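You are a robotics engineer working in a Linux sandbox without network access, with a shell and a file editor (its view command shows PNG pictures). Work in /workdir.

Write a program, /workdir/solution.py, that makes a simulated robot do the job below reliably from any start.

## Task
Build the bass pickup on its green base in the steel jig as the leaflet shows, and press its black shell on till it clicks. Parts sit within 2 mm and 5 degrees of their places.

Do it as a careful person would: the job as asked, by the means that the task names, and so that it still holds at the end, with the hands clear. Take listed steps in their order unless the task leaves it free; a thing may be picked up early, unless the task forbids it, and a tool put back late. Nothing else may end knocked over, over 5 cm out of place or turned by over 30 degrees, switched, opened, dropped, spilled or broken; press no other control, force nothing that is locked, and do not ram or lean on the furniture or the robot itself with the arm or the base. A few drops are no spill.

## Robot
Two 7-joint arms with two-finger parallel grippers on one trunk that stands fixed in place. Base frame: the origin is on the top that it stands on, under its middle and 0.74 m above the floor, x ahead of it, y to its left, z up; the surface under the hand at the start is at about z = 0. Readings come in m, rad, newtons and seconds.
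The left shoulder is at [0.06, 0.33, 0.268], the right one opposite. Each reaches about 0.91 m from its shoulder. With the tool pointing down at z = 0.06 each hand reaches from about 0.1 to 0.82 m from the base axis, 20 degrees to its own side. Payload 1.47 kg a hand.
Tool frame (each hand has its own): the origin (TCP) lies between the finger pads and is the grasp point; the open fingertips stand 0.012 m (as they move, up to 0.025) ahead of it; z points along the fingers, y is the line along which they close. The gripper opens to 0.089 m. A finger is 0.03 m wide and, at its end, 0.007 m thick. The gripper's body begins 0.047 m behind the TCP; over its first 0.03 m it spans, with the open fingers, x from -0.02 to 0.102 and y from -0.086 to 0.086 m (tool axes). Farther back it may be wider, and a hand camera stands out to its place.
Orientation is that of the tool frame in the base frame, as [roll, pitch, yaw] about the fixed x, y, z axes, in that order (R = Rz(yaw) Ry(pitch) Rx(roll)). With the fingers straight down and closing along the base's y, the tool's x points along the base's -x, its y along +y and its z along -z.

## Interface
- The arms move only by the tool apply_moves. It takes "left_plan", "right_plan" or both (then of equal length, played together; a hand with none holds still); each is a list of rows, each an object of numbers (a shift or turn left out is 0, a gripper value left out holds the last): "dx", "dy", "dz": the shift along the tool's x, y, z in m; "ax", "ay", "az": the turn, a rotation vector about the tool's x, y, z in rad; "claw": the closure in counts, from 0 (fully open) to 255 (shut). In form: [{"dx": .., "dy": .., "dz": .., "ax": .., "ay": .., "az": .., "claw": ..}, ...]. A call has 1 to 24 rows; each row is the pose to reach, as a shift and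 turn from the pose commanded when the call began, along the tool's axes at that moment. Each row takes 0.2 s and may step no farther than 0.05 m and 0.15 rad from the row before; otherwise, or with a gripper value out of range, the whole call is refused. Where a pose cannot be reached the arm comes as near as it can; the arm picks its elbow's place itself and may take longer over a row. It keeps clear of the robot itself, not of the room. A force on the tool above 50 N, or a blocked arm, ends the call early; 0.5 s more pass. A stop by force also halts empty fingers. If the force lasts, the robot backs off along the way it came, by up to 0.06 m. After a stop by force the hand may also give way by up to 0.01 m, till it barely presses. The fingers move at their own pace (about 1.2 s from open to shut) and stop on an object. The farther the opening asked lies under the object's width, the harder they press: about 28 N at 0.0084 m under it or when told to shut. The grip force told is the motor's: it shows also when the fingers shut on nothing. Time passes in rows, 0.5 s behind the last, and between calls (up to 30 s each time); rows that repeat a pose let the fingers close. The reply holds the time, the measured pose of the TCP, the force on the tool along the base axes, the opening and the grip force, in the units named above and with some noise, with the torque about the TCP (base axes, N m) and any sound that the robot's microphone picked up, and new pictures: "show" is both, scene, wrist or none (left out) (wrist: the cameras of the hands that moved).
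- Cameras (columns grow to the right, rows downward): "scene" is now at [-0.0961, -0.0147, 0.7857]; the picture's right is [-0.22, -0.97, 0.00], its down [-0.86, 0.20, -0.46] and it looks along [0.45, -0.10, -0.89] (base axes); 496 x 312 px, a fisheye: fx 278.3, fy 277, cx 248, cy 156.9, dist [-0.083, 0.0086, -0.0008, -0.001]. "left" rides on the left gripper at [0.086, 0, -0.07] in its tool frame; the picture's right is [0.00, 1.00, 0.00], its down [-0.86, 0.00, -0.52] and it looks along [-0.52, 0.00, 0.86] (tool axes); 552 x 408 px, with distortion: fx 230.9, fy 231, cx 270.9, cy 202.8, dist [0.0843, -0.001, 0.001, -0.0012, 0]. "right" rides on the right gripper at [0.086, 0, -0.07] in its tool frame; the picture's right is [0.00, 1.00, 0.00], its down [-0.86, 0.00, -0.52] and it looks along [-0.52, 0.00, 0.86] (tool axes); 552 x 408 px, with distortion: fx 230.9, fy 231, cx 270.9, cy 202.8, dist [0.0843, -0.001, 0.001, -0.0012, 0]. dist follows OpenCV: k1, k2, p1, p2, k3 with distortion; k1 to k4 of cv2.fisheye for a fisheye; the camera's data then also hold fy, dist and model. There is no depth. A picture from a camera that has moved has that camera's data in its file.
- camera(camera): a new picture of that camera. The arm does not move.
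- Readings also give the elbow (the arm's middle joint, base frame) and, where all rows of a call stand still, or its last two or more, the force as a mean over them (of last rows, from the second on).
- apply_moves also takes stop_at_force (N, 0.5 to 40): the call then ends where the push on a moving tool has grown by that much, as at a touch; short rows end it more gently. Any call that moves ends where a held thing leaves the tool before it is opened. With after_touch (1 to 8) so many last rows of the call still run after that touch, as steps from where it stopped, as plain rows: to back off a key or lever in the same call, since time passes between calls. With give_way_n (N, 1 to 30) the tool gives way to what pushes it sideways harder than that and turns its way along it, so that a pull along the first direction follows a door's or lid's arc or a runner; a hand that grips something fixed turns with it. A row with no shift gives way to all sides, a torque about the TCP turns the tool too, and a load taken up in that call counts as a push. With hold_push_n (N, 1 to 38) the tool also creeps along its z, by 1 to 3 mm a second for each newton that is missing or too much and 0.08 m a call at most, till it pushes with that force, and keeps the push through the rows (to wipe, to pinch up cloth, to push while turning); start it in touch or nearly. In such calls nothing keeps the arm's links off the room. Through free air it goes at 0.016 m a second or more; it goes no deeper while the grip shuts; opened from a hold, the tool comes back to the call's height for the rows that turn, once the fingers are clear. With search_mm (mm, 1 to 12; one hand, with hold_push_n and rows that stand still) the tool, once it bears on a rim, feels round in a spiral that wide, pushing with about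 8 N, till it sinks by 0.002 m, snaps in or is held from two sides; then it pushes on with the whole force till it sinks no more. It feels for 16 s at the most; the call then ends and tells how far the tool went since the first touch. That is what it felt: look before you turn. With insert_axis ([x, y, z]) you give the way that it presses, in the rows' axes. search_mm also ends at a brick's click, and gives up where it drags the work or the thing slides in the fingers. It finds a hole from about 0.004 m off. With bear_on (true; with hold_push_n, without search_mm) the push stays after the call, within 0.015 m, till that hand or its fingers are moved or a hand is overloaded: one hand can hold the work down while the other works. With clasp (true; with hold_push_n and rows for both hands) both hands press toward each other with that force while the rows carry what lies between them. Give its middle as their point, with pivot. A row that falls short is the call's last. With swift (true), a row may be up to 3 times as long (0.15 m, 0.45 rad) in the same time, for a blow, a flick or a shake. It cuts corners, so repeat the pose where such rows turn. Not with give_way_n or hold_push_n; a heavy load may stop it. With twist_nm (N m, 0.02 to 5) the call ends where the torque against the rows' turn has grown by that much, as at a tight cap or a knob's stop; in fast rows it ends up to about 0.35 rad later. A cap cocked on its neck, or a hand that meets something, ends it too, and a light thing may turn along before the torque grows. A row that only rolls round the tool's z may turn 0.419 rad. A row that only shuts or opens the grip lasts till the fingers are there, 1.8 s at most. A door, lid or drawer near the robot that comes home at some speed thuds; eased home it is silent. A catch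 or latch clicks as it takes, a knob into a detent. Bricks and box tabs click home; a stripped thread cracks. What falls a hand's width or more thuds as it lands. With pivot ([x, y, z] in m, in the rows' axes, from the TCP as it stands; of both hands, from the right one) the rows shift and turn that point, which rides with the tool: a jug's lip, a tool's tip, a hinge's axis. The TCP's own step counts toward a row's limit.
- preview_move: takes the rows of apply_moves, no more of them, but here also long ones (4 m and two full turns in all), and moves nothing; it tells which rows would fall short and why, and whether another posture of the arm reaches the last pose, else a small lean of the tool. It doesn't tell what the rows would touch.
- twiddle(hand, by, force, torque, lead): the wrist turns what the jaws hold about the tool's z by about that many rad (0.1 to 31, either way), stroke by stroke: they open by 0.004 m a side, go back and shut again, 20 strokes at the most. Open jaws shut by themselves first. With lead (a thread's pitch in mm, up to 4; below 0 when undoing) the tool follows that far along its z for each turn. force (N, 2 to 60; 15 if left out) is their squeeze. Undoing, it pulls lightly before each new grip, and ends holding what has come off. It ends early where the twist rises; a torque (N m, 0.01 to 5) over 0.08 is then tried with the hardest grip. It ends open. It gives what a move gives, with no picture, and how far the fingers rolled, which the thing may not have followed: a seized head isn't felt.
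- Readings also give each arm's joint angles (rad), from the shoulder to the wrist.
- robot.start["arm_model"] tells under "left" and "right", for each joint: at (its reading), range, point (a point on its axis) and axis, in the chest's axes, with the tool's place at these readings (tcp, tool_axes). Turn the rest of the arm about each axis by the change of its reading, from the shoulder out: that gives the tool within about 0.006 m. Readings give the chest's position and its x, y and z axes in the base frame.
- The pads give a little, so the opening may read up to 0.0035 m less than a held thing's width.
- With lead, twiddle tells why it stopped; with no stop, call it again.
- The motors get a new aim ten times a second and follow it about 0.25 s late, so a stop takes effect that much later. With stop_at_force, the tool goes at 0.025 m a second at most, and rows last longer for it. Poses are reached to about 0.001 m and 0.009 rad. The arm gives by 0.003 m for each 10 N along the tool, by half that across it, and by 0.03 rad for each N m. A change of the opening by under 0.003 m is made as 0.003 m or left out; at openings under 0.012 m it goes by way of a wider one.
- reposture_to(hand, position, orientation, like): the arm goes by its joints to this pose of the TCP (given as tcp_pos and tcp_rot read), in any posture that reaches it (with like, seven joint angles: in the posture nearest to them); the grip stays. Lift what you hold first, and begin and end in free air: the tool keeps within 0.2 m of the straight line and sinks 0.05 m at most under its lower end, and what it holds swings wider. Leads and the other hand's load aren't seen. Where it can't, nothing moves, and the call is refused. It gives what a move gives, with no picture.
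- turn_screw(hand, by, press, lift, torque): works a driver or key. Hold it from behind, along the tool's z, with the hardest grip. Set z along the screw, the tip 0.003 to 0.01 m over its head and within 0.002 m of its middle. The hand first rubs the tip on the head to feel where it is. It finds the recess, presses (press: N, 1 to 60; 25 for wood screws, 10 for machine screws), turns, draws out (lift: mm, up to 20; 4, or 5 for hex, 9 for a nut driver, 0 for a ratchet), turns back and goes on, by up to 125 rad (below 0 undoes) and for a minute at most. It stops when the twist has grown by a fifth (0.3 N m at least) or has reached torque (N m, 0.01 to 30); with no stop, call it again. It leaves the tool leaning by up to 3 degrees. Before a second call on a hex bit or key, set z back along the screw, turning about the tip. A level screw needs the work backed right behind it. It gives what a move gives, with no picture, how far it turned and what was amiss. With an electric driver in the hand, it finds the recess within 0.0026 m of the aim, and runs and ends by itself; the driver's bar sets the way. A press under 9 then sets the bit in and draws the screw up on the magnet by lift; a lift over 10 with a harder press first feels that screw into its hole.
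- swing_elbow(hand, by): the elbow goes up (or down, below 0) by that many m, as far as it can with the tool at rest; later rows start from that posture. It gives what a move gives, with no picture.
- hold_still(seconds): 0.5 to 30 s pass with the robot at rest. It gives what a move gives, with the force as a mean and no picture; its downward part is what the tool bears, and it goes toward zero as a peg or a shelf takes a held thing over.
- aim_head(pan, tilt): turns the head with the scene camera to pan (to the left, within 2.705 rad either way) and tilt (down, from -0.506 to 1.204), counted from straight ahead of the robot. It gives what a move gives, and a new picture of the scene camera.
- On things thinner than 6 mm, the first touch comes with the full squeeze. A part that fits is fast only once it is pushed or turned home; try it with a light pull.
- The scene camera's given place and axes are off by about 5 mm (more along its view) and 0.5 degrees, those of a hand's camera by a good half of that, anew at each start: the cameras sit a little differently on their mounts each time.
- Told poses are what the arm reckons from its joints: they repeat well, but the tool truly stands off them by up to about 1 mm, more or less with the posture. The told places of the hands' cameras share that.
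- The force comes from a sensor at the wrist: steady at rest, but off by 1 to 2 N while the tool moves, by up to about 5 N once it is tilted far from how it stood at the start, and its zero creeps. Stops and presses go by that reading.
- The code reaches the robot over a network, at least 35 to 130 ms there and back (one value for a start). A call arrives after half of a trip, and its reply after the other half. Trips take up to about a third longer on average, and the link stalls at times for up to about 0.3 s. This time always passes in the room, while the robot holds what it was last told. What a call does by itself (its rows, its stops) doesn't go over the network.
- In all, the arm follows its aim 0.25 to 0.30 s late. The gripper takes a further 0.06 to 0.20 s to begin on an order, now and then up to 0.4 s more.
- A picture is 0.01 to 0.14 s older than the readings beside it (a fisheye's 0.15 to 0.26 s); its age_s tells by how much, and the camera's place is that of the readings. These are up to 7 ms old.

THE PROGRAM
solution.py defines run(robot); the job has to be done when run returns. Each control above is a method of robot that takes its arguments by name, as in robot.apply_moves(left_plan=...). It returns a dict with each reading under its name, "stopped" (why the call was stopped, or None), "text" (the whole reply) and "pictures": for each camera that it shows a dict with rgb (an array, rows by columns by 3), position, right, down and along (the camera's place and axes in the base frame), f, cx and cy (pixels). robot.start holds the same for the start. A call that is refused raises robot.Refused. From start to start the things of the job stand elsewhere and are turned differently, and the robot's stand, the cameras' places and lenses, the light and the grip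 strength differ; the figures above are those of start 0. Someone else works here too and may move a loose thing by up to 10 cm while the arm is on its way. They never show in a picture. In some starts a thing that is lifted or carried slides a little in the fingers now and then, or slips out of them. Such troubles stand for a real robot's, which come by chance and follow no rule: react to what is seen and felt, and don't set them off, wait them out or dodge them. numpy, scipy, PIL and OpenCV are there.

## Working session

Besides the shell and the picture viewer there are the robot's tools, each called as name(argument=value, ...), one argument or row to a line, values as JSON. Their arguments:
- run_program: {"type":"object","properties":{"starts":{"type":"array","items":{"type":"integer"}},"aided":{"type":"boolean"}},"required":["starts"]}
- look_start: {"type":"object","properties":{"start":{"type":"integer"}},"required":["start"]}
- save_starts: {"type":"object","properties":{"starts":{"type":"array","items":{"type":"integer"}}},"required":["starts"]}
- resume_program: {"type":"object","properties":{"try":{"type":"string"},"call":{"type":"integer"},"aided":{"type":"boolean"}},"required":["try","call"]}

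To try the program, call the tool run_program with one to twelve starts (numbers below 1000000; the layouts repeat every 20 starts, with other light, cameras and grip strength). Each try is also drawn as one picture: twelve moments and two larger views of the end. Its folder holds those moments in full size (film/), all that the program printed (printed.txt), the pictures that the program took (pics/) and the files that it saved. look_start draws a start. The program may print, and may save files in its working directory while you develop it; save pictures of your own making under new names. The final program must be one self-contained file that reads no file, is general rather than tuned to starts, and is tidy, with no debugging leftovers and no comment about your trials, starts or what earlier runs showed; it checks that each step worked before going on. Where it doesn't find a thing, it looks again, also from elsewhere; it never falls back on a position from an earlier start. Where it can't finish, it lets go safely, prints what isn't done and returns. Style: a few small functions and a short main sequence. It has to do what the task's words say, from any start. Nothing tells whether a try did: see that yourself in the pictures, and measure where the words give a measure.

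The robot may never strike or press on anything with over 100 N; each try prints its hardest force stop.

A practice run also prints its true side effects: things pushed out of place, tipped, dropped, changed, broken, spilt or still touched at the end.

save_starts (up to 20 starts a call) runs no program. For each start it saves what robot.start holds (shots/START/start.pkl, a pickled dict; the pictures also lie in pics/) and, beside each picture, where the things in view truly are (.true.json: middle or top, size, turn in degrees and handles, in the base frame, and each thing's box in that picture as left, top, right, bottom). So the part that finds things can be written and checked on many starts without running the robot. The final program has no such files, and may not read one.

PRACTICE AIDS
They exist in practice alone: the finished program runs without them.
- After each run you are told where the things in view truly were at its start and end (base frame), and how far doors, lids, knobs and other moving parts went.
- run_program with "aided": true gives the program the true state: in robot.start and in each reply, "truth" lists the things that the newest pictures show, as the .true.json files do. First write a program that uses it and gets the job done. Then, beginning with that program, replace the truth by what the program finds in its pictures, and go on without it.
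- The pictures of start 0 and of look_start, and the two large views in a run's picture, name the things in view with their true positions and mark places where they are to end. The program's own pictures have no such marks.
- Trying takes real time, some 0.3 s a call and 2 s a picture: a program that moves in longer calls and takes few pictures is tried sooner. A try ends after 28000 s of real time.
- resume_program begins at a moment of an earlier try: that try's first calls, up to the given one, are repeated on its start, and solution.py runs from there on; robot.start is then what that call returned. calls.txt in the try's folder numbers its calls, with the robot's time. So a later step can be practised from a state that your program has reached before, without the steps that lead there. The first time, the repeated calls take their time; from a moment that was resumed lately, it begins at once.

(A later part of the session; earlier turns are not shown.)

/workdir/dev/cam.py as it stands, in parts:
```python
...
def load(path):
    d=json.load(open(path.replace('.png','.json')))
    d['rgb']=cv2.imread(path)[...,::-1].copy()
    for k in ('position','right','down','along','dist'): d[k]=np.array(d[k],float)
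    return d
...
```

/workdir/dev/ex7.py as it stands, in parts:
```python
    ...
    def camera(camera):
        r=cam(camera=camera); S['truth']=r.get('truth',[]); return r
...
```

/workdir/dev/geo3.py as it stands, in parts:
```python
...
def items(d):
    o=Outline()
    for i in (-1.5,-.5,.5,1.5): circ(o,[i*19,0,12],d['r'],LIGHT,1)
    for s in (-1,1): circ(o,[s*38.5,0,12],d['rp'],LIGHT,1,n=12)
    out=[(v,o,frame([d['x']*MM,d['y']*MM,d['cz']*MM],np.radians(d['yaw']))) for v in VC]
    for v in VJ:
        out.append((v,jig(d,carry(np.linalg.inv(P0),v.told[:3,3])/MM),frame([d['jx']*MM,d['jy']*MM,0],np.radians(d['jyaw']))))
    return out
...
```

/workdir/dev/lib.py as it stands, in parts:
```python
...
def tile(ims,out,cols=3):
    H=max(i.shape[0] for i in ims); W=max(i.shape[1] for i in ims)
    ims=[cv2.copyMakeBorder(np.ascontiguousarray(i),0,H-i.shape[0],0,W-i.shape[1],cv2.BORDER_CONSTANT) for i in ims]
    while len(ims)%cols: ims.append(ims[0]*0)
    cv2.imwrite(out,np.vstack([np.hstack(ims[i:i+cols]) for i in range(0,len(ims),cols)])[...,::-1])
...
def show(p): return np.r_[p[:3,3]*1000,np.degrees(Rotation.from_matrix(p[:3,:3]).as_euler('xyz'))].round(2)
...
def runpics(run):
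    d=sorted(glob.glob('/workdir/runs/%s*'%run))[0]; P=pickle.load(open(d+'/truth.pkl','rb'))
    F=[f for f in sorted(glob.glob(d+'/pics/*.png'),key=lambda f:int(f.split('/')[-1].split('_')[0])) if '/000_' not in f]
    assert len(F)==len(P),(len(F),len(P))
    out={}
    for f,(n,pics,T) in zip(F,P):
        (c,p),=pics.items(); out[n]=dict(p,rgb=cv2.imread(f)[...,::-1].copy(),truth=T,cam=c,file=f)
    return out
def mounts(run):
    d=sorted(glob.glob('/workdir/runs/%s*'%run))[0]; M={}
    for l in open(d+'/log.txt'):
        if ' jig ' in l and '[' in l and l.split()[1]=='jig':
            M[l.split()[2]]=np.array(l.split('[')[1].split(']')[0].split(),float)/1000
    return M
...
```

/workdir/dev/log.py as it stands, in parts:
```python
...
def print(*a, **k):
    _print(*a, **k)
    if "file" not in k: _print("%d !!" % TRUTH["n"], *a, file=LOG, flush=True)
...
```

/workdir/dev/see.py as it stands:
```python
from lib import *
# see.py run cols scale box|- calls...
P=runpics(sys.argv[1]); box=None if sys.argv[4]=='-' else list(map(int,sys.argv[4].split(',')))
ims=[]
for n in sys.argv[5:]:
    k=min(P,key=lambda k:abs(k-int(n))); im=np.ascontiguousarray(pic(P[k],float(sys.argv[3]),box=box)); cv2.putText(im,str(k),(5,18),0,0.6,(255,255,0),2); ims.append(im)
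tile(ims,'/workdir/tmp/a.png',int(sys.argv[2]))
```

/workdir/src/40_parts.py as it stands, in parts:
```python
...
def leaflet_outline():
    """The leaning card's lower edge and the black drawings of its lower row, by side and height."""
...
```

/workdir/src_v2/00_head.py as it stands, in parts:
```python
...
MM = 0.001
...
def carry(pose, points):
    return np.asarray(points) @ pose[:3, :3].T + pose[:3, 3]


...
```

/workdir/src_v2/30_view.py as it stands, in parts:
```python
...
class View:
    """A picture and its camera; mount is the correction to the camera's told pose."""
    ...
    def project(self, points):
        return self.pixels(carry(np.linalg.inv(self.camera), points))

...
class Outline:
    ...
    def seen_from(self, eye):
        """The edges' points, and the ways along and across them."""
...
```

```bash
cd /workdir && grep -v REFUSED runs/031_start37/log.txt | grep -n -B2 -A3 'no longer at' | cut -c1-330; grep stock runs/031_start37/log.txt | cut -c1-1200; cat runs/031_start37/printed.txt | cut -c1-200
```

```text
129-435   base <-0.1 0.0 -0.1|0.0 0.0 -0.5> 0.41 TRUE [-0.7 0.3 11.8] yaw 0 tilt 0
130-435 STEP 8 pole piece
131:438 !! the pole piece is no longer at [0.385 0.127 0.   ]
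132-440 round ((pole <346.0 116.7 0.0|0.0 0.0 0.0> 0.81) (pole <359.5 140.7 0.0|0.0 0.0 0.0> 0.77))
133-442 pick pole piece right <345.5 116.2 0.0|0.0 0.0 0.0> 0.83 30.00 0 0 0
134-447   fit <345.9 116.8 0.0|-0.0 0.0 -0.0> 0.44 1 TRUE [0.1 0.2 -0.0] yaw 45 tilt 0
--
154-502   base <-0.8 -0.2 -0.1|0.0 0.0 0.3> 0.36 TRUE [0.0 0.6 11.8] yaw -1 tilt 0
155-502 STEP 10 pole piece
156:505 !! the pole piece is no longer at [0.205 0.065 0.   ]
157-507 round ()
158:513 !! the pole piece is no longer at [0.422 0.077 0.   ]
159-515 round ()
160-518 pick pole piece left <166.5 -139.3 0.0|0.0 0.0 0.0> 0.78 15.00 0 0 0
161-523   fit <167.1 -140.1 -0.2|-0.0 0.0 -0.0> 0.95 1 TRUE [0.9 0.1 0.2] yaw -75 tilt 0
49 stock ((shel <477.5 -297.8 0.0|0.0 0.0 159.0> 0.84) (keep <333.5 230.2 14.0|0.0 0.0 75.0> 0.82) (keep <279.5 243.7 14.0|0.0 0.0 75.0> 0.73) (coil <138.5 -207.8 0.0|0.0 0.0 18.0> 0.67) (ferr <227.0 260.2 14.0|0.0 0.0 72.0> 0.66) (coil <516.5 -213.8 0.0|0.0 0.0 3.0> 0.64) (pole <191.0 -84.8 0.0|0.0 0.0 0.0> 0.77) (pole <384.5 126.7 0.0|0.0 0.0 0.0> 0.72) (pole <204.5 65.2 0.0|0.0 0.0 0.0> 0.71) (pole <422.0 77.2 0.0|0.0 0.0 0.0> 0.71) (pole <210.5 -42.8 0.0|0.0 0.0 0.0> 0.70) (pole <167.0 -140.3 0.0|0.0 0.0 0.0> 0.69) (pole <291.5 -90.8 0.0|0.0 0.0 0.0> 0.61) (pole <324.5 -189.8 0.0|0.0 0.0 0.0> 0.54))
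the fingers missed the ferrite bar
the coil is not in the fingers
the pole piece is no longer at [0.385 0.127 0.   ]
the pole piece is no longer at [0.205 0.065 0.   ]
the pole piece is no longer at [0.422 0.077 0.   ]
calls 658 pics 172 cpu 101
```

```bash
cd /workdir && grep -v REFUSED runs/031_start37/log.txt | awk '$1>=262 && $1<=330' | cut -c1-230; cd dev; python - <<'E'
from lib import *
P=runpics('031_start37')
seen={}
for n,p in P.items():
    for t in p['truth']:
        if 'pole p' in t['name'] and abs(t['centre'][2]-0.03)>0.003: seen.setdefault(tuple(t['centre']),[]).append(n)
for k,v in seen.items(): print(k,v[0],v[-1])
E
```

```text
263   miss [-0.3 1.4 0.0] TRUE [2.6 -18.8 7.2] yaw -44 tilt 24
265   miss [0.1 0.5 0.0] TRUE [4.6 -17.8 7.2] yaw -43 tilt 25
266   in 33.96 27.16 [0.7 -0.5 -0.7] True
267   opening 0.00 <304.5 11.9 58.0|179.3 0.1 89.4> stopped in row 3 (right hand): the held 
267 !! the coil is not in the fingers
272   lost [([0.333, 0.071, 0.019], 0.01, 81.0, 10), ([0.278, 0.04, 0.028], 0.022, 90.0, 0)]
279   shows 4 0.35 TRUE [0.9 25.2 0.2] yaw -0 tilt 0
279   stray coil <328.4 69.6 11.7|-11.0 -2.2 -98.7> 0.62 TRUE [-2.2 4.6 -0.8] yaw -0 tilt 10
279 pick coil right <328.4 69.6 11.7|-11.0 -2.2 -98.7> 0.62 180.00 0 30.45 0
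286   down [-0.3 1.1 -1.5] [-0.6 0.7 2.0] False
290   put <160.0 139.2 0.0|0.0 0.0 81.2> [1.4 -0.4 -0.0] [0.7 -0.6 0.7] 24.10
299   shows 4 0.32 TRUE [0.9 25.2 0.2] yaw -0 tilt 0
299   stray coil <380.7 97.8 5.5|-31.1 0.1 41.1> 0.22 TRUE [-115.4 12.1 26.3] yaw 49 tilt 0
305 round ((coil <162.0 141.2 0.0|0.0 0.0 81.0> 0.92) (pole <160.5 37.7 0.0|0.0 0.0 0.0> 0.72))
307 pick coil left <163.0 142.2 0.0|0.0 0.0 81.0> 0.92 180.00 0 10.44 0
312   fit <162.4 141.5 -0.1|-0.0 -0.0 81.4> 0.81 1 TRUE [-0.4 -0.7 0.1] yaw 1 tilt 0
315   down [0.2 -0.5 0.1] [-0.7 -0.4 -0.1] False
319   load <0.2 -0.0 0.3|0.0 0.2 -0.0> 0.94 TRUE [0.7 0.7 0.4] yaw 0 tilt 0
319   base <-0.5 -0.6 -0.0|0.0 0.0 -0.3> 0.74 TRUE [0.8 1.4 11.7] yaw 0 tilt 0
321   miss [-0.1 0.4 0.0] TRUE [0.7 0.4 14.3] yaw 0 tilt 0
322   in 27.60 27.67 [-0.5 0.0 0.8] True
(0.386, 0.127, 0.008) 1 255
(0.211, -0.043, 0.008) 1 380
(0.292, -0.09, 0.008) 1 560
(0.325, -0.189, 0.008) 1 591
(0.205, 0.066, 0.008) 1 159
(0.423, 0.077, 0.008) 1 255
(0.168, -0.14, 0.008) 7 526
(0.192, -0.085, 0.008) 18 347
(0.162, 0.037, 0.008) 162 415
(0.367, 0.136, 0.008) 261 263
(0.356, 0.111, 0.008) 261 261
(0.355, 0.112, 0.009) 263 263
(0.367, 0.137, 0.008) 265 265
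(0.354, 0.112, 0.009) 265 265
(0.346, 0.117, 0.008) 270 450
(0.36, 0.141, 0.008) 277 482
(0.279, 0.068, 0.059) 351 351
(0.278, 0.067, 0.044) 353 353
(0.278, 0.068, 0.044) 355 355
(0.303, 0.068, 0.058) 384 384
(0.303, 0.067, 0.044) 386 386
(0.304, 0.067, 0.044) 388 390
(0.279, 0.049, 0.059) 419 419
(0.279, 0.049, 0.044) 421 421
(0.303, 0.049, 0.058) 454 454
(0.304, 0.049, 0.044) 456 456
(0.278, 0.031, 0.058) 486 486
(0.278, 0.031, 0.045) 488 488
(0.302, 0.032, 0.058) 530 530
(0.303, 0.031, 0.044) 532 532
(0.303, 0.032, 0.044) 534 534
(0.279, 0.012, 0.058) 564 564
(0.278, 0.012, 0.045) 566 566
(0.303, 0.012, 0.059) 595 595
(0.304, 0.012, 0.045) 597 597
```

```bash
cd /workdir && grep -v REFUSED runs/031_start37/log.txt | awk '$1>=240 && $1<=263' | cut -c1-200; sed -n '152,163p;252,268p' runs/031_start37/calls.txt | tr '\n' ';'; cd dev; python see.py 031_start37 3 0.9 - 153 157 159 162 251 255 258 261 265
```

```text
241   touch -0.27 4 False
242   base <0.1 0.3 -0.0|0.0 0.0 0.1> 0.48 TRUE [-0.9 0.0 11.7] yaw -1 tilt 0
242 STEP 4 coil
247 pick coil right <516.0 -212.8 0.0|0.0 0.0 3.0> 0.90 0.00 0 -30.45 0
252   fit <516.2 -213.3 -0.6|-0.0 0.0 3.6> 0.64 1 TRUE [-0.1 0.3 0.6] yaw 0 tilt 0
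255   down [0.7 -0.0 0.1] [0.6 0.0 0.5] False
261   load <-0.1 0.1 -0.4|-0.0 -1.2 0.0> 0.12 TRUE [3.7 -16.0 -1.9] yaw -39 tilt 5
261   base <0.0 0.5 -0.0|0.0 0.0 -0.1> 0.44 TRUE [-0.8 -0.2 11.7] yaw -0 tilt 0
263   miss [-0.3 1.4 0.0] TRUE [2.6 -18.8 7.2] yaw -44 tilt 24
152 279.2 s apply_moves;153 279.3 s camera;154 280.8 s apply_moves;155 282.3 s apply_moves;156 284.0 s apply_moves;157 284.1 s camera;158 284.2 s camera;159 284.4 s camera;160 286.1 s reposture_to;161 288.0 s apply_moves;162 288.1 s camera;163 290.8 s reposture_to;252 446.4 s camera;253 447.3 s apply_moves;254 448.9 s apply_moves;255 449.0 s camera;256 450.5 s apply_moves;257 452.3 s apply_moves;258 454.9 s reposture_to;259 456.9 s reposture_to;260 458.8 s reposture_to;261 458.9 s camera;262 460.2 s apply_moves;263 460.4 s camera;264 461.2 s apply_moves;265 461.3 s camera;266 462.8 s apply_moves;267 468.8 s apply_moves;268 470.0 s apply_moves;
```

View /workdir/tmp/a.png

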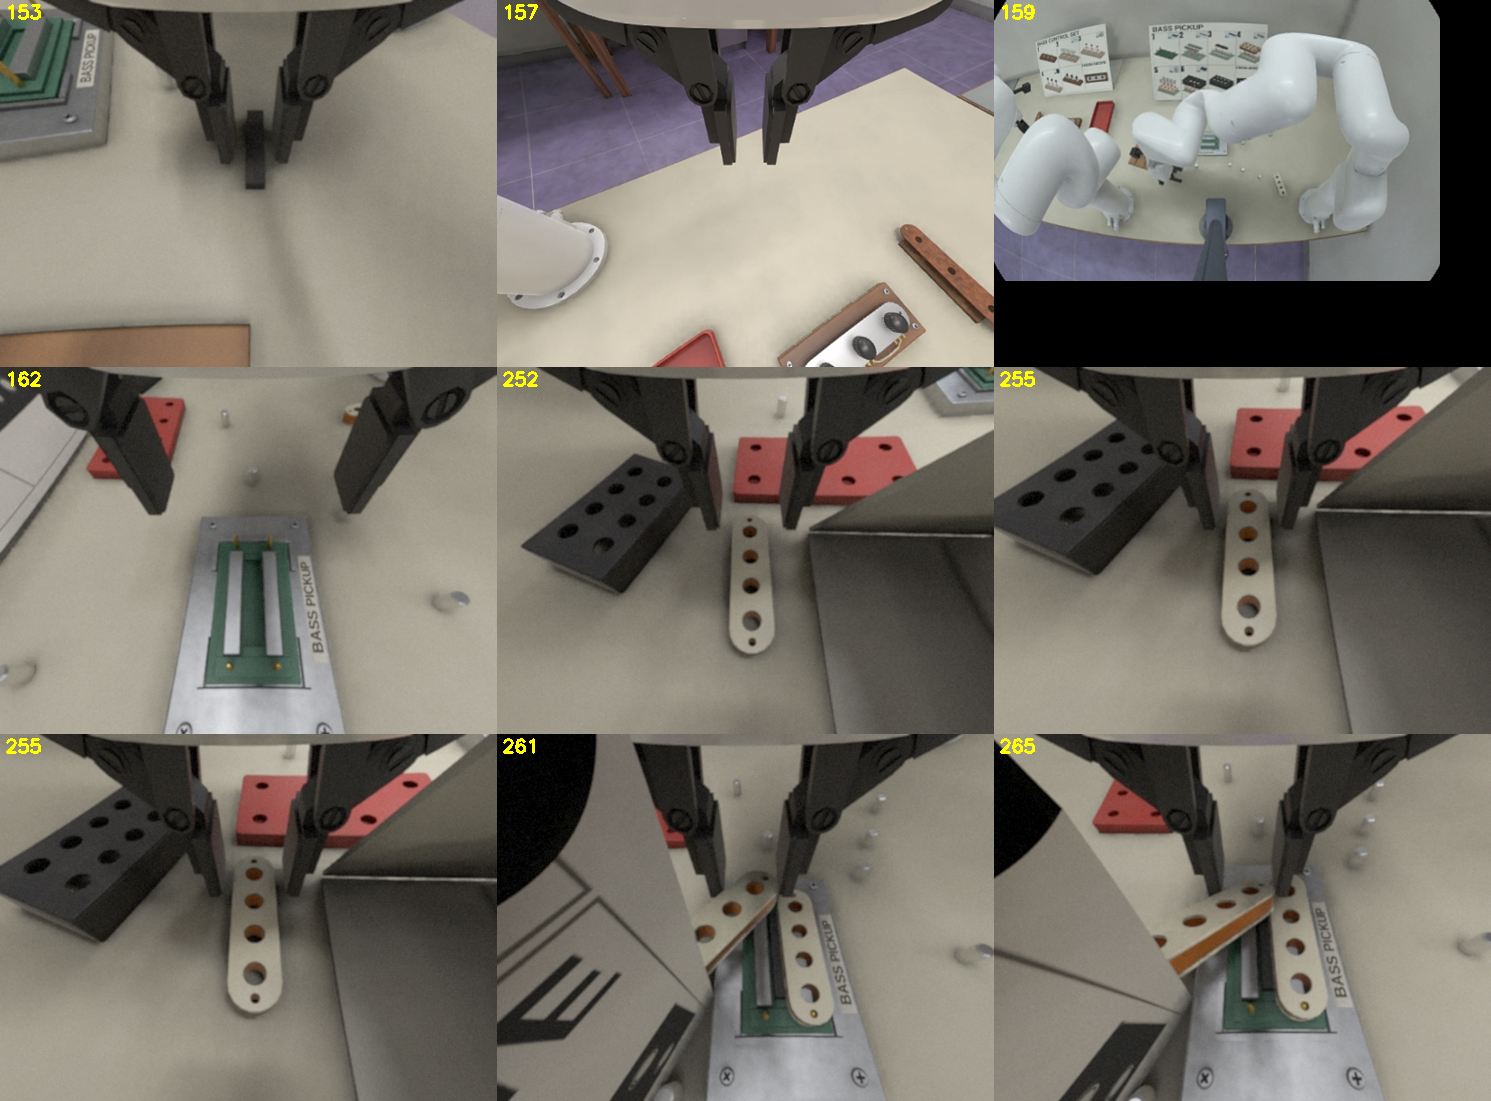

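View /workdir/runs/031_start37/film.png

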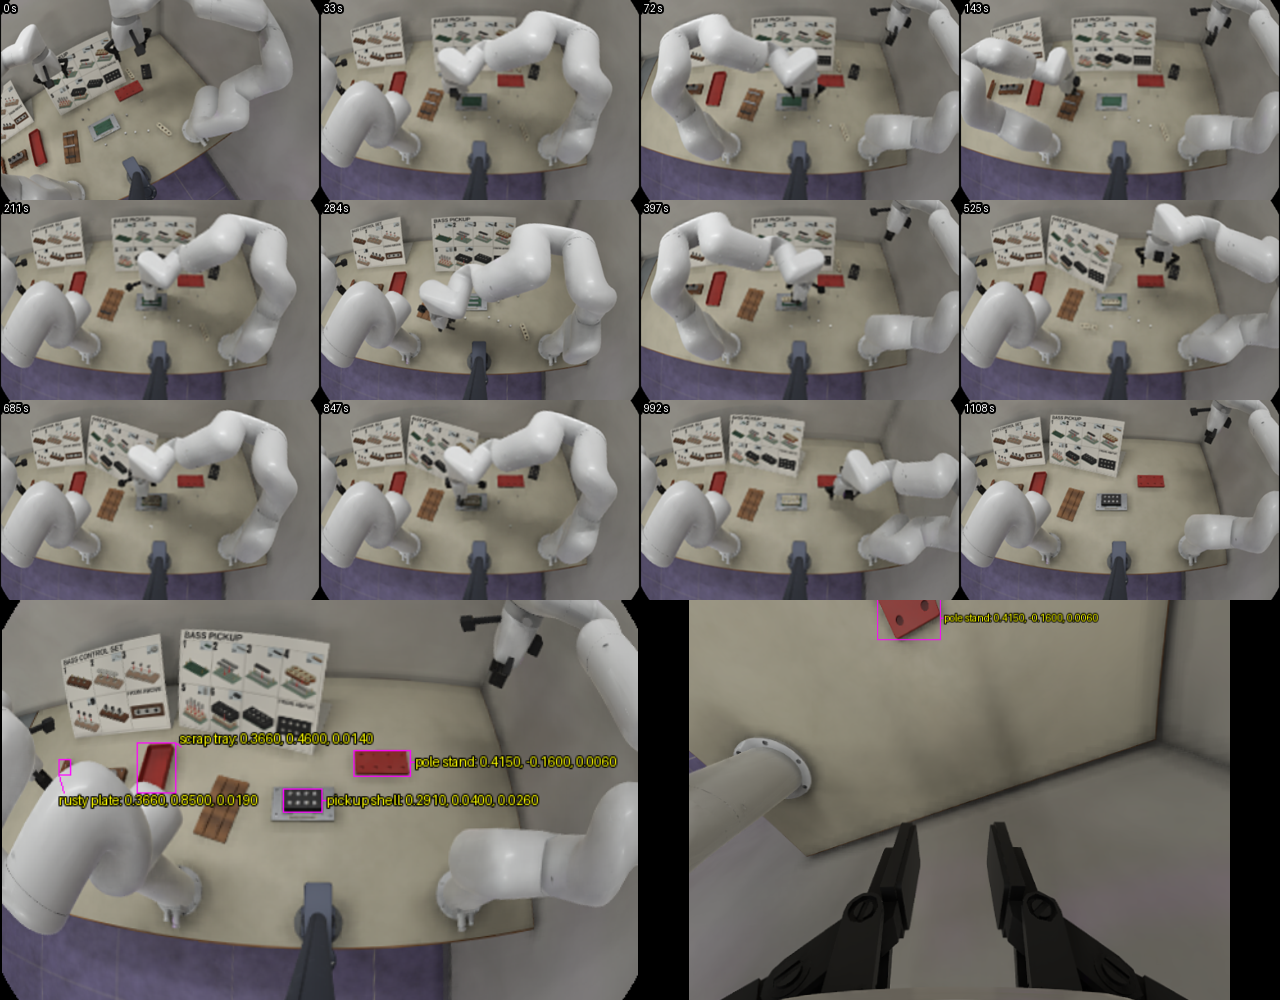

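```bash
cd /workdir && ls runs/031_start37/film; cd dev; cat > leaf.py <<'E'
from lib import *
# leaf.py RUN... : change of both leaflets between the first scene picture and the film's last frame
ims=[]
for d in [d for a in sys.argv[1:] for d in sorted(glob.glob('/workdir/runs/%s*'%a))]:
    F=sorted(glob.glob(d+'/pics/*_scene.png'))
    F=[f for f in F if '/000_' not in f]
    if not F: continue
    first=cv2.imread(F[0])[...,::-1]; last=cv2.imread(sorted(glob.glob(d+'/film/*.png'))[11])[...,::-1]
    last=cv2.resize(last,first.shape[1::-1])
    g=lambda im:cv2.cvtColor(np.ascontiguousarray(im),cv2.COLOR_RGB2GRAY)
    im=np.dstack([g(first),g(last),g(last)])[:170,:400].copy(); cv2.putText(im,d.split('/')[-1],(5,160),0,0.5,(255,255,0),2); ims.append(im)
tile(ims,'/workdir/tmp/a.png',4)
E
python leaf.py 029 030 031
```

```text
00_0s.png
01_33s.png
02_72s.png
03_143s.png
04_211s.png
05_284s.png
06_397s.png
07_525s.png
08_685s.png
09_847s.png
10_992s.png
11_1108s.png
```

View /workdir/tmp/a.png

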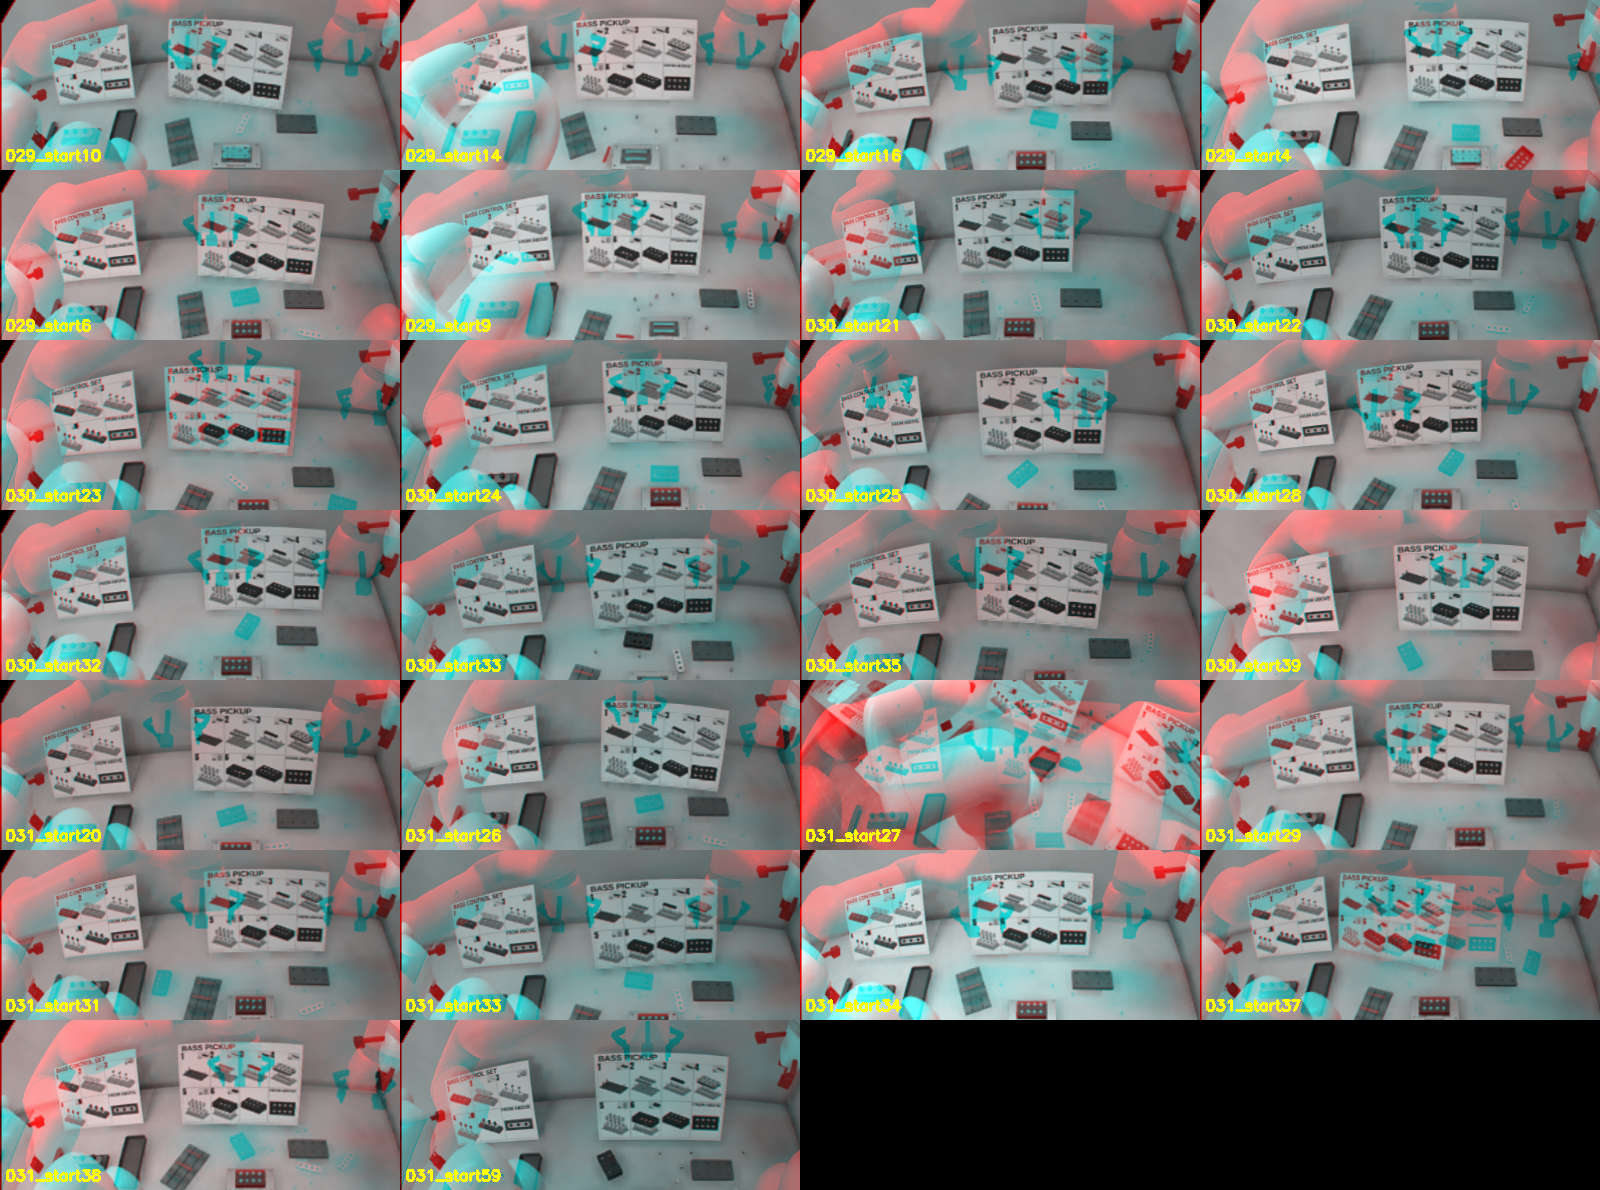

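```bash
cd /workdir && for r in 030_start23 029_start6; do echo $r; grep -E ' pick | put |!!|STOP' runs/$r/log.txt | awk '{print}' | grep -E '<[45][0-9][0-9]|!!|STOP|<3[5-9][0-9]' | cut -c1-150; ls runs/$r/film | tr '\n' ' '; done; head -5 runs/031_start27/log.txt; cd dev; python - <<'E'
from lib import *
ims=[]
for r in ('030_start23','029_start6'):
    F=sorted(glob.glob('/workdir/runs/%s/film/*.png'%r)); g=lambda f:cv2.imread(f,0)
    first=g(sorted(glob.glob('/workdir/runs/%s/pics/*_scene.png'%r))[1])
    for f in F[1:]+F[-1:]:
        l=cv2.resize(g(f),first.shape[::-1]); im=np.dstack([first,l,l])[:170,130:400].copy(); cv2.putText(im,f.split('/')[-1],(5,160),0,0.5,(255,255,0),2); ims.append(im)
tile(ims,'/workdir/tmp/a.png',6)
E
```

```text
030_start23
256 pick pole piece right <436.0 -354.3 0.0|0.0 0.0 0.0> 0.78 0.00 0 0 0
356 pick pole piece right <434.5 -222.3 0.0|0.0 0.0 0.0> 0.78 0.00 0 0 0
421 pick pole piece right <527.5 -184.8 0.0|0.0 0.0 0.0> 0.59 255.00 0 5.00 0
433 !! the pole piece is not in the fingers
448 pick lying pole piece right <428.9 -182.8 0.0|0.0 0.0 165.0> 0.73 0.00 0 0 0
462   put <460.0 -359.3 0.0|0.0 0.0 165.2> [-0.1 -0.6 0.1] [0.3 -0.1 0.5] 9.20
470 pick lying pole piece right <459.5 -359.8 0.0|0.0 0.0 159.0> 0.75 180.00 0 0 1.20
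491   put <460.0 -359.3 0.0|0.0 0.0 -114.6> [-0.1 -0.1 0.7] [0.4 -0.2 0.4] 9.20
496 pick pole piece right <459.5 -359.8 0.0|0.0 0.0 0.0> 0.79 0.00 0 0 0
533 pick pole piece right <530.9 -256.3 0.0|0.0 0.0 0.0> 0.75 135.00 0 0 0
577 !! the pole piece is not in the fingers
618 !! the fingers met something beside the lying pole piece
660 !! the fingers met something beside the lying pole piece
738 !! the fingers met something beside the lying pole piece
785   put <485.0 -359.3 0.0|0.0 0.0 139.8> [0.1 0.3 0.0] [-0.1 0.0 0.6] 9.20
790 pick lying pole piece right <487.5 -361.3 0.0|0.0 0.0 141.0> 0.74 180.00 0 0 1.20
796 !! the lying pole piece is no longer under the hand
814 pick lying pole piece right <486.4 -361.8 0.0|0.0 0.0 138.0> 0.58 0.00 0 0 0
827   put <485.0 -359.3 0.0|0.0 0.0 -42.6> [0.1 -0.3 -0.1] [-0.4 -0.2 0.7] 9.20
832 pick lying pole piece right <487.5 -355.3 0.0|0.0 0.0 141.0> 0.75 180.00 0 0 0
845   put <485.0 -359.3 0.0|0.0 0.0 -39.6> [-0.0 0.2 -0.2] [-0.3 -0.4 0.4] 9.20
850 pick lying pole piece right <484.5 -358.3 0.0|0.0 0.0 141.0> 0.76 0.00 0 5.00 0
863   put <485.0 -359.3 0.0|0.0 0.0 95.7> [0.3 -0.0 -0.2] [-0.6 0.2 0.6] 9.20
868 pick lying pole piece right <484.5 -358.3 0.0|0.0 0.0 93.0> 0.74 0.00 0 -5.00 0
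881   put <485.0 -359.3 0.0|0.0 0.0 138.0> [0.4 0.0 0.3] [0.0 -0.2 0.4] 9.20
886 pick lying pole piece right <484.5 -359.8 0.0|0.0 0.0 141.0> 0.72 180.00 0 5.00 0
899   put <485.0 -359.3 0.0|0.0 0.0 -39.1> [-0.1 0.4 -0.1] [-0.6 0.0 1.0] 9.20
901 !! the pole piece does not come to lie straight
919 pick lying pole piece right <485.3 -359.0 0.0|0.0 0.0 141.0> 0.75 180.00 0 -5.00 0
932   put <485.0 -359.3 0.0|0.0 0.0 -39.0> [0.1 0.6 -0.1] [-0.3 0.2 0.8] 9.20
937 pick lying pole piece right <484.5 -358.3 0.0|0.0 0.0 141.0> 0.78 0.00 0 9.00 0
950   put <485.0 -359.3 0.0|0.0 0.0 -84.0> [0.6 1.1 -0.0] [-0.3 0.6 0.4] 9.20
959 pick lying pole piece left <486.0 -358.3 0.0|0.0 0.0 93.0> 0.67 180.00 0 0 0.60
972   put <485.0 -359.3 0.0|0.0 0.0 -85.9> [0.6 -0.1 0.2] [-0.2 1.1 0.1] 9.20
977 pick lying pole piece left <484.5 -359.8 0.0|0.0 0.0 93.0> 0.65 180.00 0 0 0.60
990   put <485.0 -359.3 0.0|0.0 0.0 -86.1> [0.5 -0.1 0.1] [0.0 0.8 0.1] 9.70
995 pick lying pole piece left <484.5 -359.8 0.0|0.0 0.0 93.0> 0.66 208.65 0 0 0.60
1007   put <485.0 -359.3 0.0|0.0 0.0 -57.5> [0.2 -0.6 0.4] [-0.1 1.0 -0.2] 9.20
1009 !! the pole piece does not come to lie straight
1029 pick lying pole piece right <485.2 -360.0 0.0|0.0 0.0 117.0> 0.73 180.00 0 0 1.20
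1046   put <485.0 -334.3 0.0|0.0 0.0 27.4> [0.4 1.0 0.7] [0.7 0.0 0.4] 9.20
1051 pick pole piece right <484.5 -333.3 0.0|0.0 0.0 0.0> 0.84 0.00 0 0 0
00_0s.png 01_50s.png 02_140s.png 03_225s.png 04_364s.png 05_560s.png 06_828s.png 07_976s.png 08_1106s.png 09_1269s.png 10_1606s.png 11_1784s.png 029_start6
66 pick keeper bar left <416.5 184.0 14.0|0.0 0.0 102.0> 0.91 0.00 0 0.00 0
71 pick keeper bar left <416.7 180.0 24.8|0.0 -26.7 101.9> 0.91 180.00 0 0.00 0
81 !! the keeper bar on its edge is not in the fingers
101 pick keeper bar left <361.8 173.0 14.0|0.0 0.0 102.0> 0.93 0.00 0 0.00 0
114 !! dropped on purpose
191 pick keeper bar right <418.3 184.5 14.0|0.0 0.0 102.0> 0.90 0.00 0 0.00 0
233 !! dropped on purpose
307 !! dropped on purpose
417 pick pole piece right <365.3 -27.9 0.0|0.0 0.0 0.0> 0.84 0.00 0 0 0
479 pick pole piece right <357.8 -116.4 0.0|0.0 0.0 0.0> 0.85 0.00 0 0 0
578 pick pole piece right <467.5 -330.5 0.0|0.0 0.0 0.0> 0.84 0.00 0 0 0
643 pick shell right <422.5 -6.5 0.0|0.0 0.0 102.0> 0.89 0.00 0 0.00 0
655 !! dropped on purpose
679 !! the shell is not in the fingers
701 !! the shell is not in the fingers
722 pick shell left <363.5 -22.2 0.0|0.0 0.0 84.0> 0.79 0.00 0.30 0.00 0
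00_0s.png 01_46s.png 02_85s.png 03_149s.png 04_223s.png 05_355s.png 06_476s.png 07_624s.png 08_772s.png 09_974s.png 10_1111s.png 11_1267s.png 1 scene (0.37 0.36)
2 scene (0.40 0.38)
3 scene (0.27 0.28)
4 scene (0.34 0.35)
5 scene (0.42 0.43)
```

View /workdir/tmp/a.png

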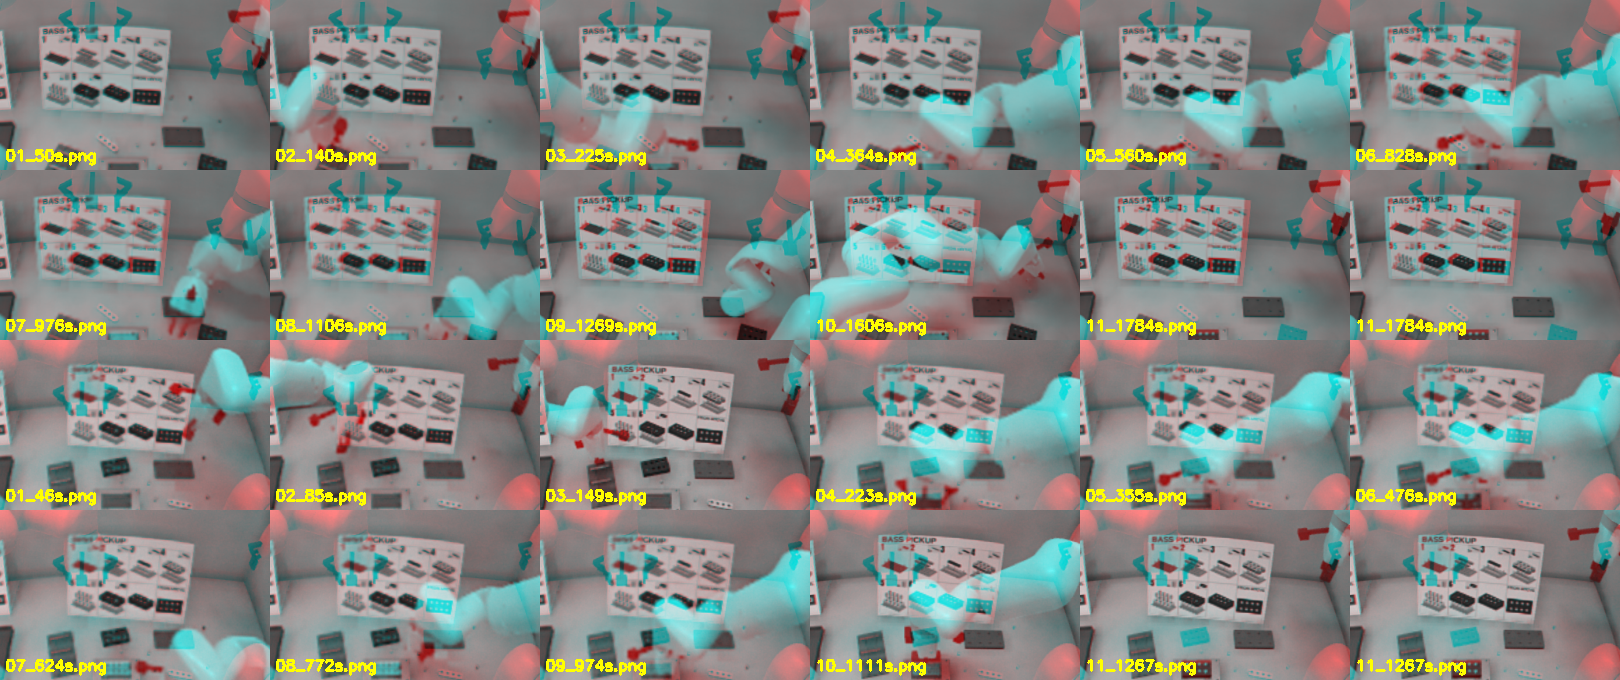

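```bash
cd /workdir/dev; cat > leaf2.py <<'E'
from lib import *
run=sys.argv[1]; P=runpics(run); M=mounts(run)
S=pickle.load(open(sorted(glob.glob('/workdir/runs/%s/state_*.pkl'%run))[0],'rb')); L=S['leaflet']; print(show(L))
ims=[]
for n in sys.argv[2:]:
    k=min((k for k in P if P[k]['cam']!='scene'),key=lambda k:abs(k-int(n))); v=View(P[k],M[P[k]['cam']],0.089); im=np.ascontiguousarray((255*(v.rgb/255.)**.75).astype(np.uint8))
    pts=[[0.51*h,s,h] for s in (-210,210) for h in np.arange(0,265,10)]+[[0,s,0] for s in np.arange(-210,211,10)]
    for u in v.project(carry(L,np.array(pts)*MM)):
        if np.abs(u).max()<2000: cv2.circle(im,tuple(u.round().astype(int)),1,(255,0,0),-1)
    for u in v.project(carry(L,leaflet_outline().seen_from(carry(np.linalg.inv(L),v.camera[:3,3]))[0])):
        if np.abs(u).max()<2000: cv2.circle(im,tuple(u.round().astype(int)),1,(0,255,0),-1)
    im=im[::-1,::-1].copy(); cv2.putText(im,str(k),(5,18),0,0.6,(255,255,0),2); ims.append(im)
tile(ims,'/workdir/tmp/a.png',3)
E
python - <<'E'
from lib import *
P=runpics('030_start23'); print([(k,P[k]['cam'][0]) for k in P if k<55 or 410<k<436])
E
awk '$1>=410 && $1<=448' ../runs/030_start23/log.txt | cut -c1-170; sed -n '416,434p' ../runs/030_start23/calls.txt | tr '\n' ';'
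```

```text
[(1, 's'), (5, 'r'), (7, 'r'), (9, 'r'), (11, 'r'), (18, 'r'), (20, 'r'), (22, 'r'), (25, 'r'), (30, 'l'), (32, 'l'), (34, 'l'), (36, 'l'), (43, 'l'), (45, 'l'), (47, 'l'), (50, 'l'), (54, 'r'), (412, 'r'), (421, 'r'), (427, 'r'), (430, 'r'), (435, 'l')]
412   shows 9 0.96 TRUE [-0.2 0.1 0.5] yaw 24 tilt 0
415   touch -0.01 4 False
416   base <-0.2 0.3 0.2|-0.0 -0.0 0.0> 0.44 TRUE [1.0 0.7 11.9] yaw -0 tilt 0
416 STEP 10 pole piece
421 pick pole piece right <527.5 -184.8 0.0|0.0 0.0 0.0> 0.59 255.00 0 5.00 0
427   fit <527.1 -184.9 -0.2|0.0 -0.0 -0.0> 0.50 1 TRUE [-0.1 -1.1 0.2] yaw -15 tilt 0
430   down [-0.1 -0.5 -0.1] [0.1 -0.5 0.0] False
433   HEARD reposture_to heard: thud
433   opening 0.00 <470.9 -178.3 142.0|-172.8 -0.4 -60.4> stopped (right hand): the held thing lef
433 !! the pole piece is not in the fingers
437   lost [([0.429, -0.184, 0.005], -0.001, 81.0, 90)]
444   shows 11 0.03 TRUE [18.6 0.3 0.4] yaw 24 tilt 0
444   stray lying pole piece <195.5 -88.8 6.5|0.0 46.2 -110.3> -0.06 TRUE [-64.6 7.2 -44.8] yaw 44 tilt 0
446 round ((lyin <427.9 -182.3 0.0|0.0 0.0 168.0> 0.72) (pole <529.9 -255.8 0.0|0.0 0.0 0.0> 0.67))
448 pick lying pole piece right <428.9 -182.8 0.0|0.0 0.0 165.0> 0.73 0.00 0 0 0
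416 670.0 s apply_moves;417 681.7 s reposture_to;418 683.1 s reposture_to;419 684.5 s reposture_to;420 686.6 s apply_moves;421 686.7 s camera;422 694.0 s apply_moves;423 695.3 s reposture_to;424 696.5 s reposture_to;425 696.6 s preview_move;426 698.4 s apply_moves;427 698.4 s camera;428 699.2 s apply_moves;429 700.8 s apply_moves;430 700.8 s camera;431 702.2 s apply_moves;432 704.0 s apply_moves;433 706.4 s reposture_to;434 707.8 s apply_moves;
```

```bash
cd /workdir/dev; python leaf2.py 030_start23 22 25 47 50 421 427 430 446 9
```

```text
[471.97  68.73   0.     0.     0.    -4.  ]
```

View /workdir/tmp/a.png

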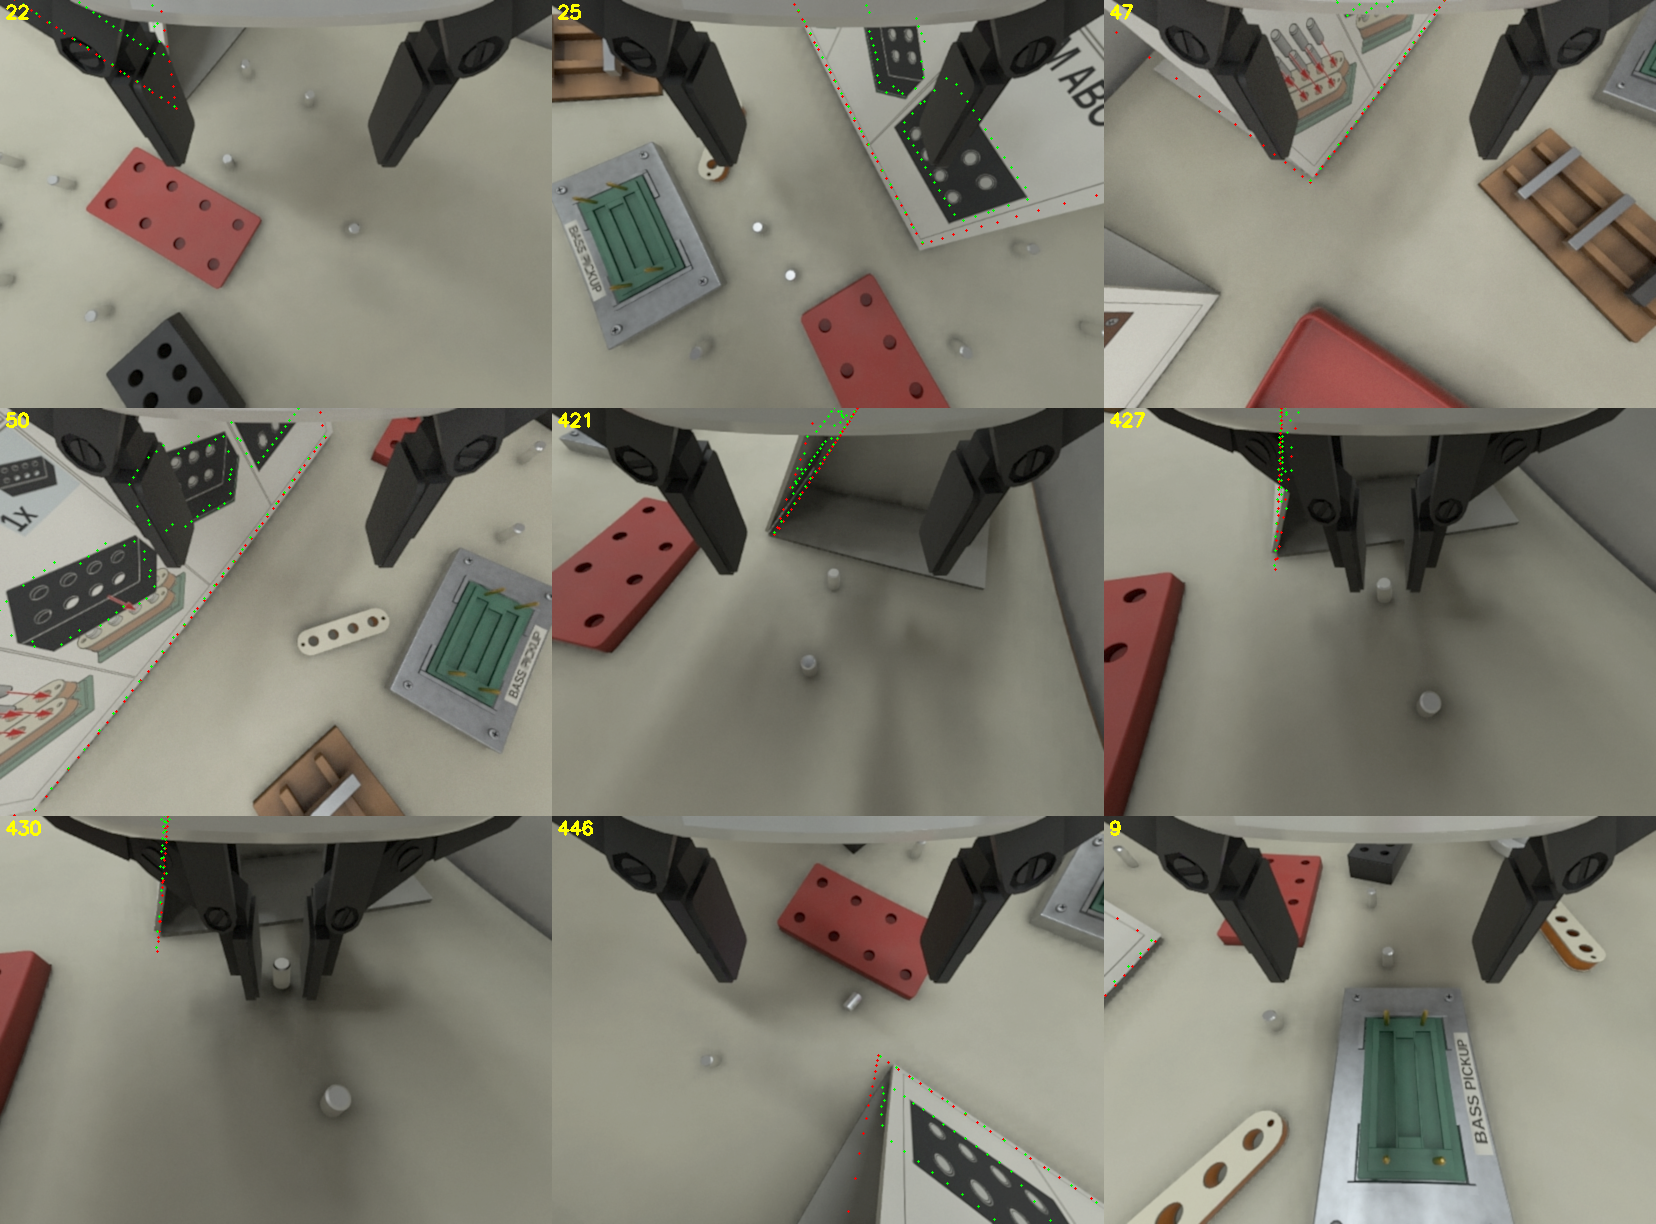

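```bash
cd /workdir/dev; cat fake.py; ls ../shots | tr '\n' ' '; cat ce.py
```

```text
from lib import *
import lib
KINDS = {k.name: k for k in list(vars(lib).values()) if isinstance(k, Kind)}
class Fake:
    class Refused(Exception): pass
    def __init__(s,n):
        s.start=pickle.load(open('/workdir/shots/%d/start.pkl'%n,'rb')); s.start.setdefault('text','')
        s.ch={h:Chain(s.start,h) for h in ('left','right')}; s.q={h:np.array(s.start[h+'_joint angles']) for h in s.ch}; s.w={h:0.089 for h in s.ch}; s.n=0
    def reply(s):
        r=dict(text='',stopped=None)
        for h in s.ch:
            T=s.ch[h].tools(s.q[h][None])[0]
            r.update({h+'_tcp_pos':T[:3,3],h+'_tcp_rot':Rotation.from_matrix(T[:3,:3]).as_euler('xyz'),h+'_joint angles':s.q[h],h+'_width':s.w[h],h+'_ft_force':np.zeros(3)})
        return r
    def reposture_to(s,hand,position,orientation,like):
        q,ok=s.ch[hand].solve(np.array([like]),frame(position,axes=Rotation.from_euler('xyz',orientation).as_matrix())); s.q[hand]=q[0]; s.n+=1
        return s.reply()
    def apply_moves(s,**k):
        for h in s.ch:
            if h+'_plan' in k:
                T=s.ch[h].tools(s.q[h][None])[0]; q=s.q[h][None]
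                for r in k[h+'_plan']:
                    q,ok=s.ch[h].solve(q,stepped(T,np.array([r.get(a,0) for a in ("dx","dy","dz","ax","ay","az")])),6)
                    if 'claw' in r: s.w[h]=0.089*(1-r['claw']/255)
                s.q[h]=q[0]
        return s.reply()
Hand.look=lambda s: None
def state(n,path):
    robot=Fake(n); S=pickle.load(open(path,'rb')); bench,work=Bench(robot),Work()
    for h,(jig,mount,bias) in zip(bench.hands,S['hands']): h.jig,h.mount=jig,mount
    bench.lay_out(S['jig'],S['leaflet'])
    bench.fixed,bench.things=([Thing(KINDS[k],p,s) for k,p,s in S[n]] for n in ('fixed','things'))
    for h in bench.hands: bench.park(h)
    return robot,bench,work
0 1 10 11 12 13 14 15 16 17 18 19 2 3 4 5 6 7 8 9 # census offline on the survey pictures of runs
from lib import *
import lib
KINDS={k.name:k for k in list(globals().values()) if isinstance(k,Kind)}
from fake import Fake
NAMES = {"keeper bar": "keeper", "ferrite bar": "ferrite", "coil": "coil", "shell": "shell","pole piece":"pole p"}
for d in [d for a in sys.argv[1:] for d in sorted(glob.glob('/workdir/runs/%s*'%a))]:
    run=d.split('/')[-1]; P=runpics(run); M=mounts(run); L=open(d+'/log.txt').read().split('\n')
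    n0=int([l for l in L if ' stock ' in l][0].split()[0]); n1=[l for l in L if ' STEP ' in l][0].split()[0]
    S=pickle.load(open(d+'/state_%s.pkl'%n1,'rb')); b=Bench(Fake(0)); b.lay_out(S['jig'],S['leaflet'])
    use=[k for k in P if k<=n0 and P[k]['cam']!='scene']
    T={(t['name'],tuple(t['centre'])):t for k in use for t in P[k]['truth'] if any(n in t['name'] for n in NAMES.values())}
    found=b.census(Chart([View(P[k],M[P[k]['cam']],0.089) for k in use],b.low,b.high))
    bad=[(t.kind.name,show(t.pose)[:3].round(0),round(float(t.score),2)) for t in found if not any(NAMES.get(t.kind.name,'?') in u['name'] and np.linalg.norm(u['centre']-t.middle())<.006 for u in T.values())]
    miss=[(u['name'],u['centre']) for u in T.values() if not any(NAMES.get(t.kind.name,'?') in u['name'] and np.linalg.norm(u['centre']-t.middle())<.006 for t in found)]
    print(run,len(found),[(t.kind.name,round(float(t.score),2)) for t in b.fixed[1:]],'false',bad,'missed',miss,flush=True)
```

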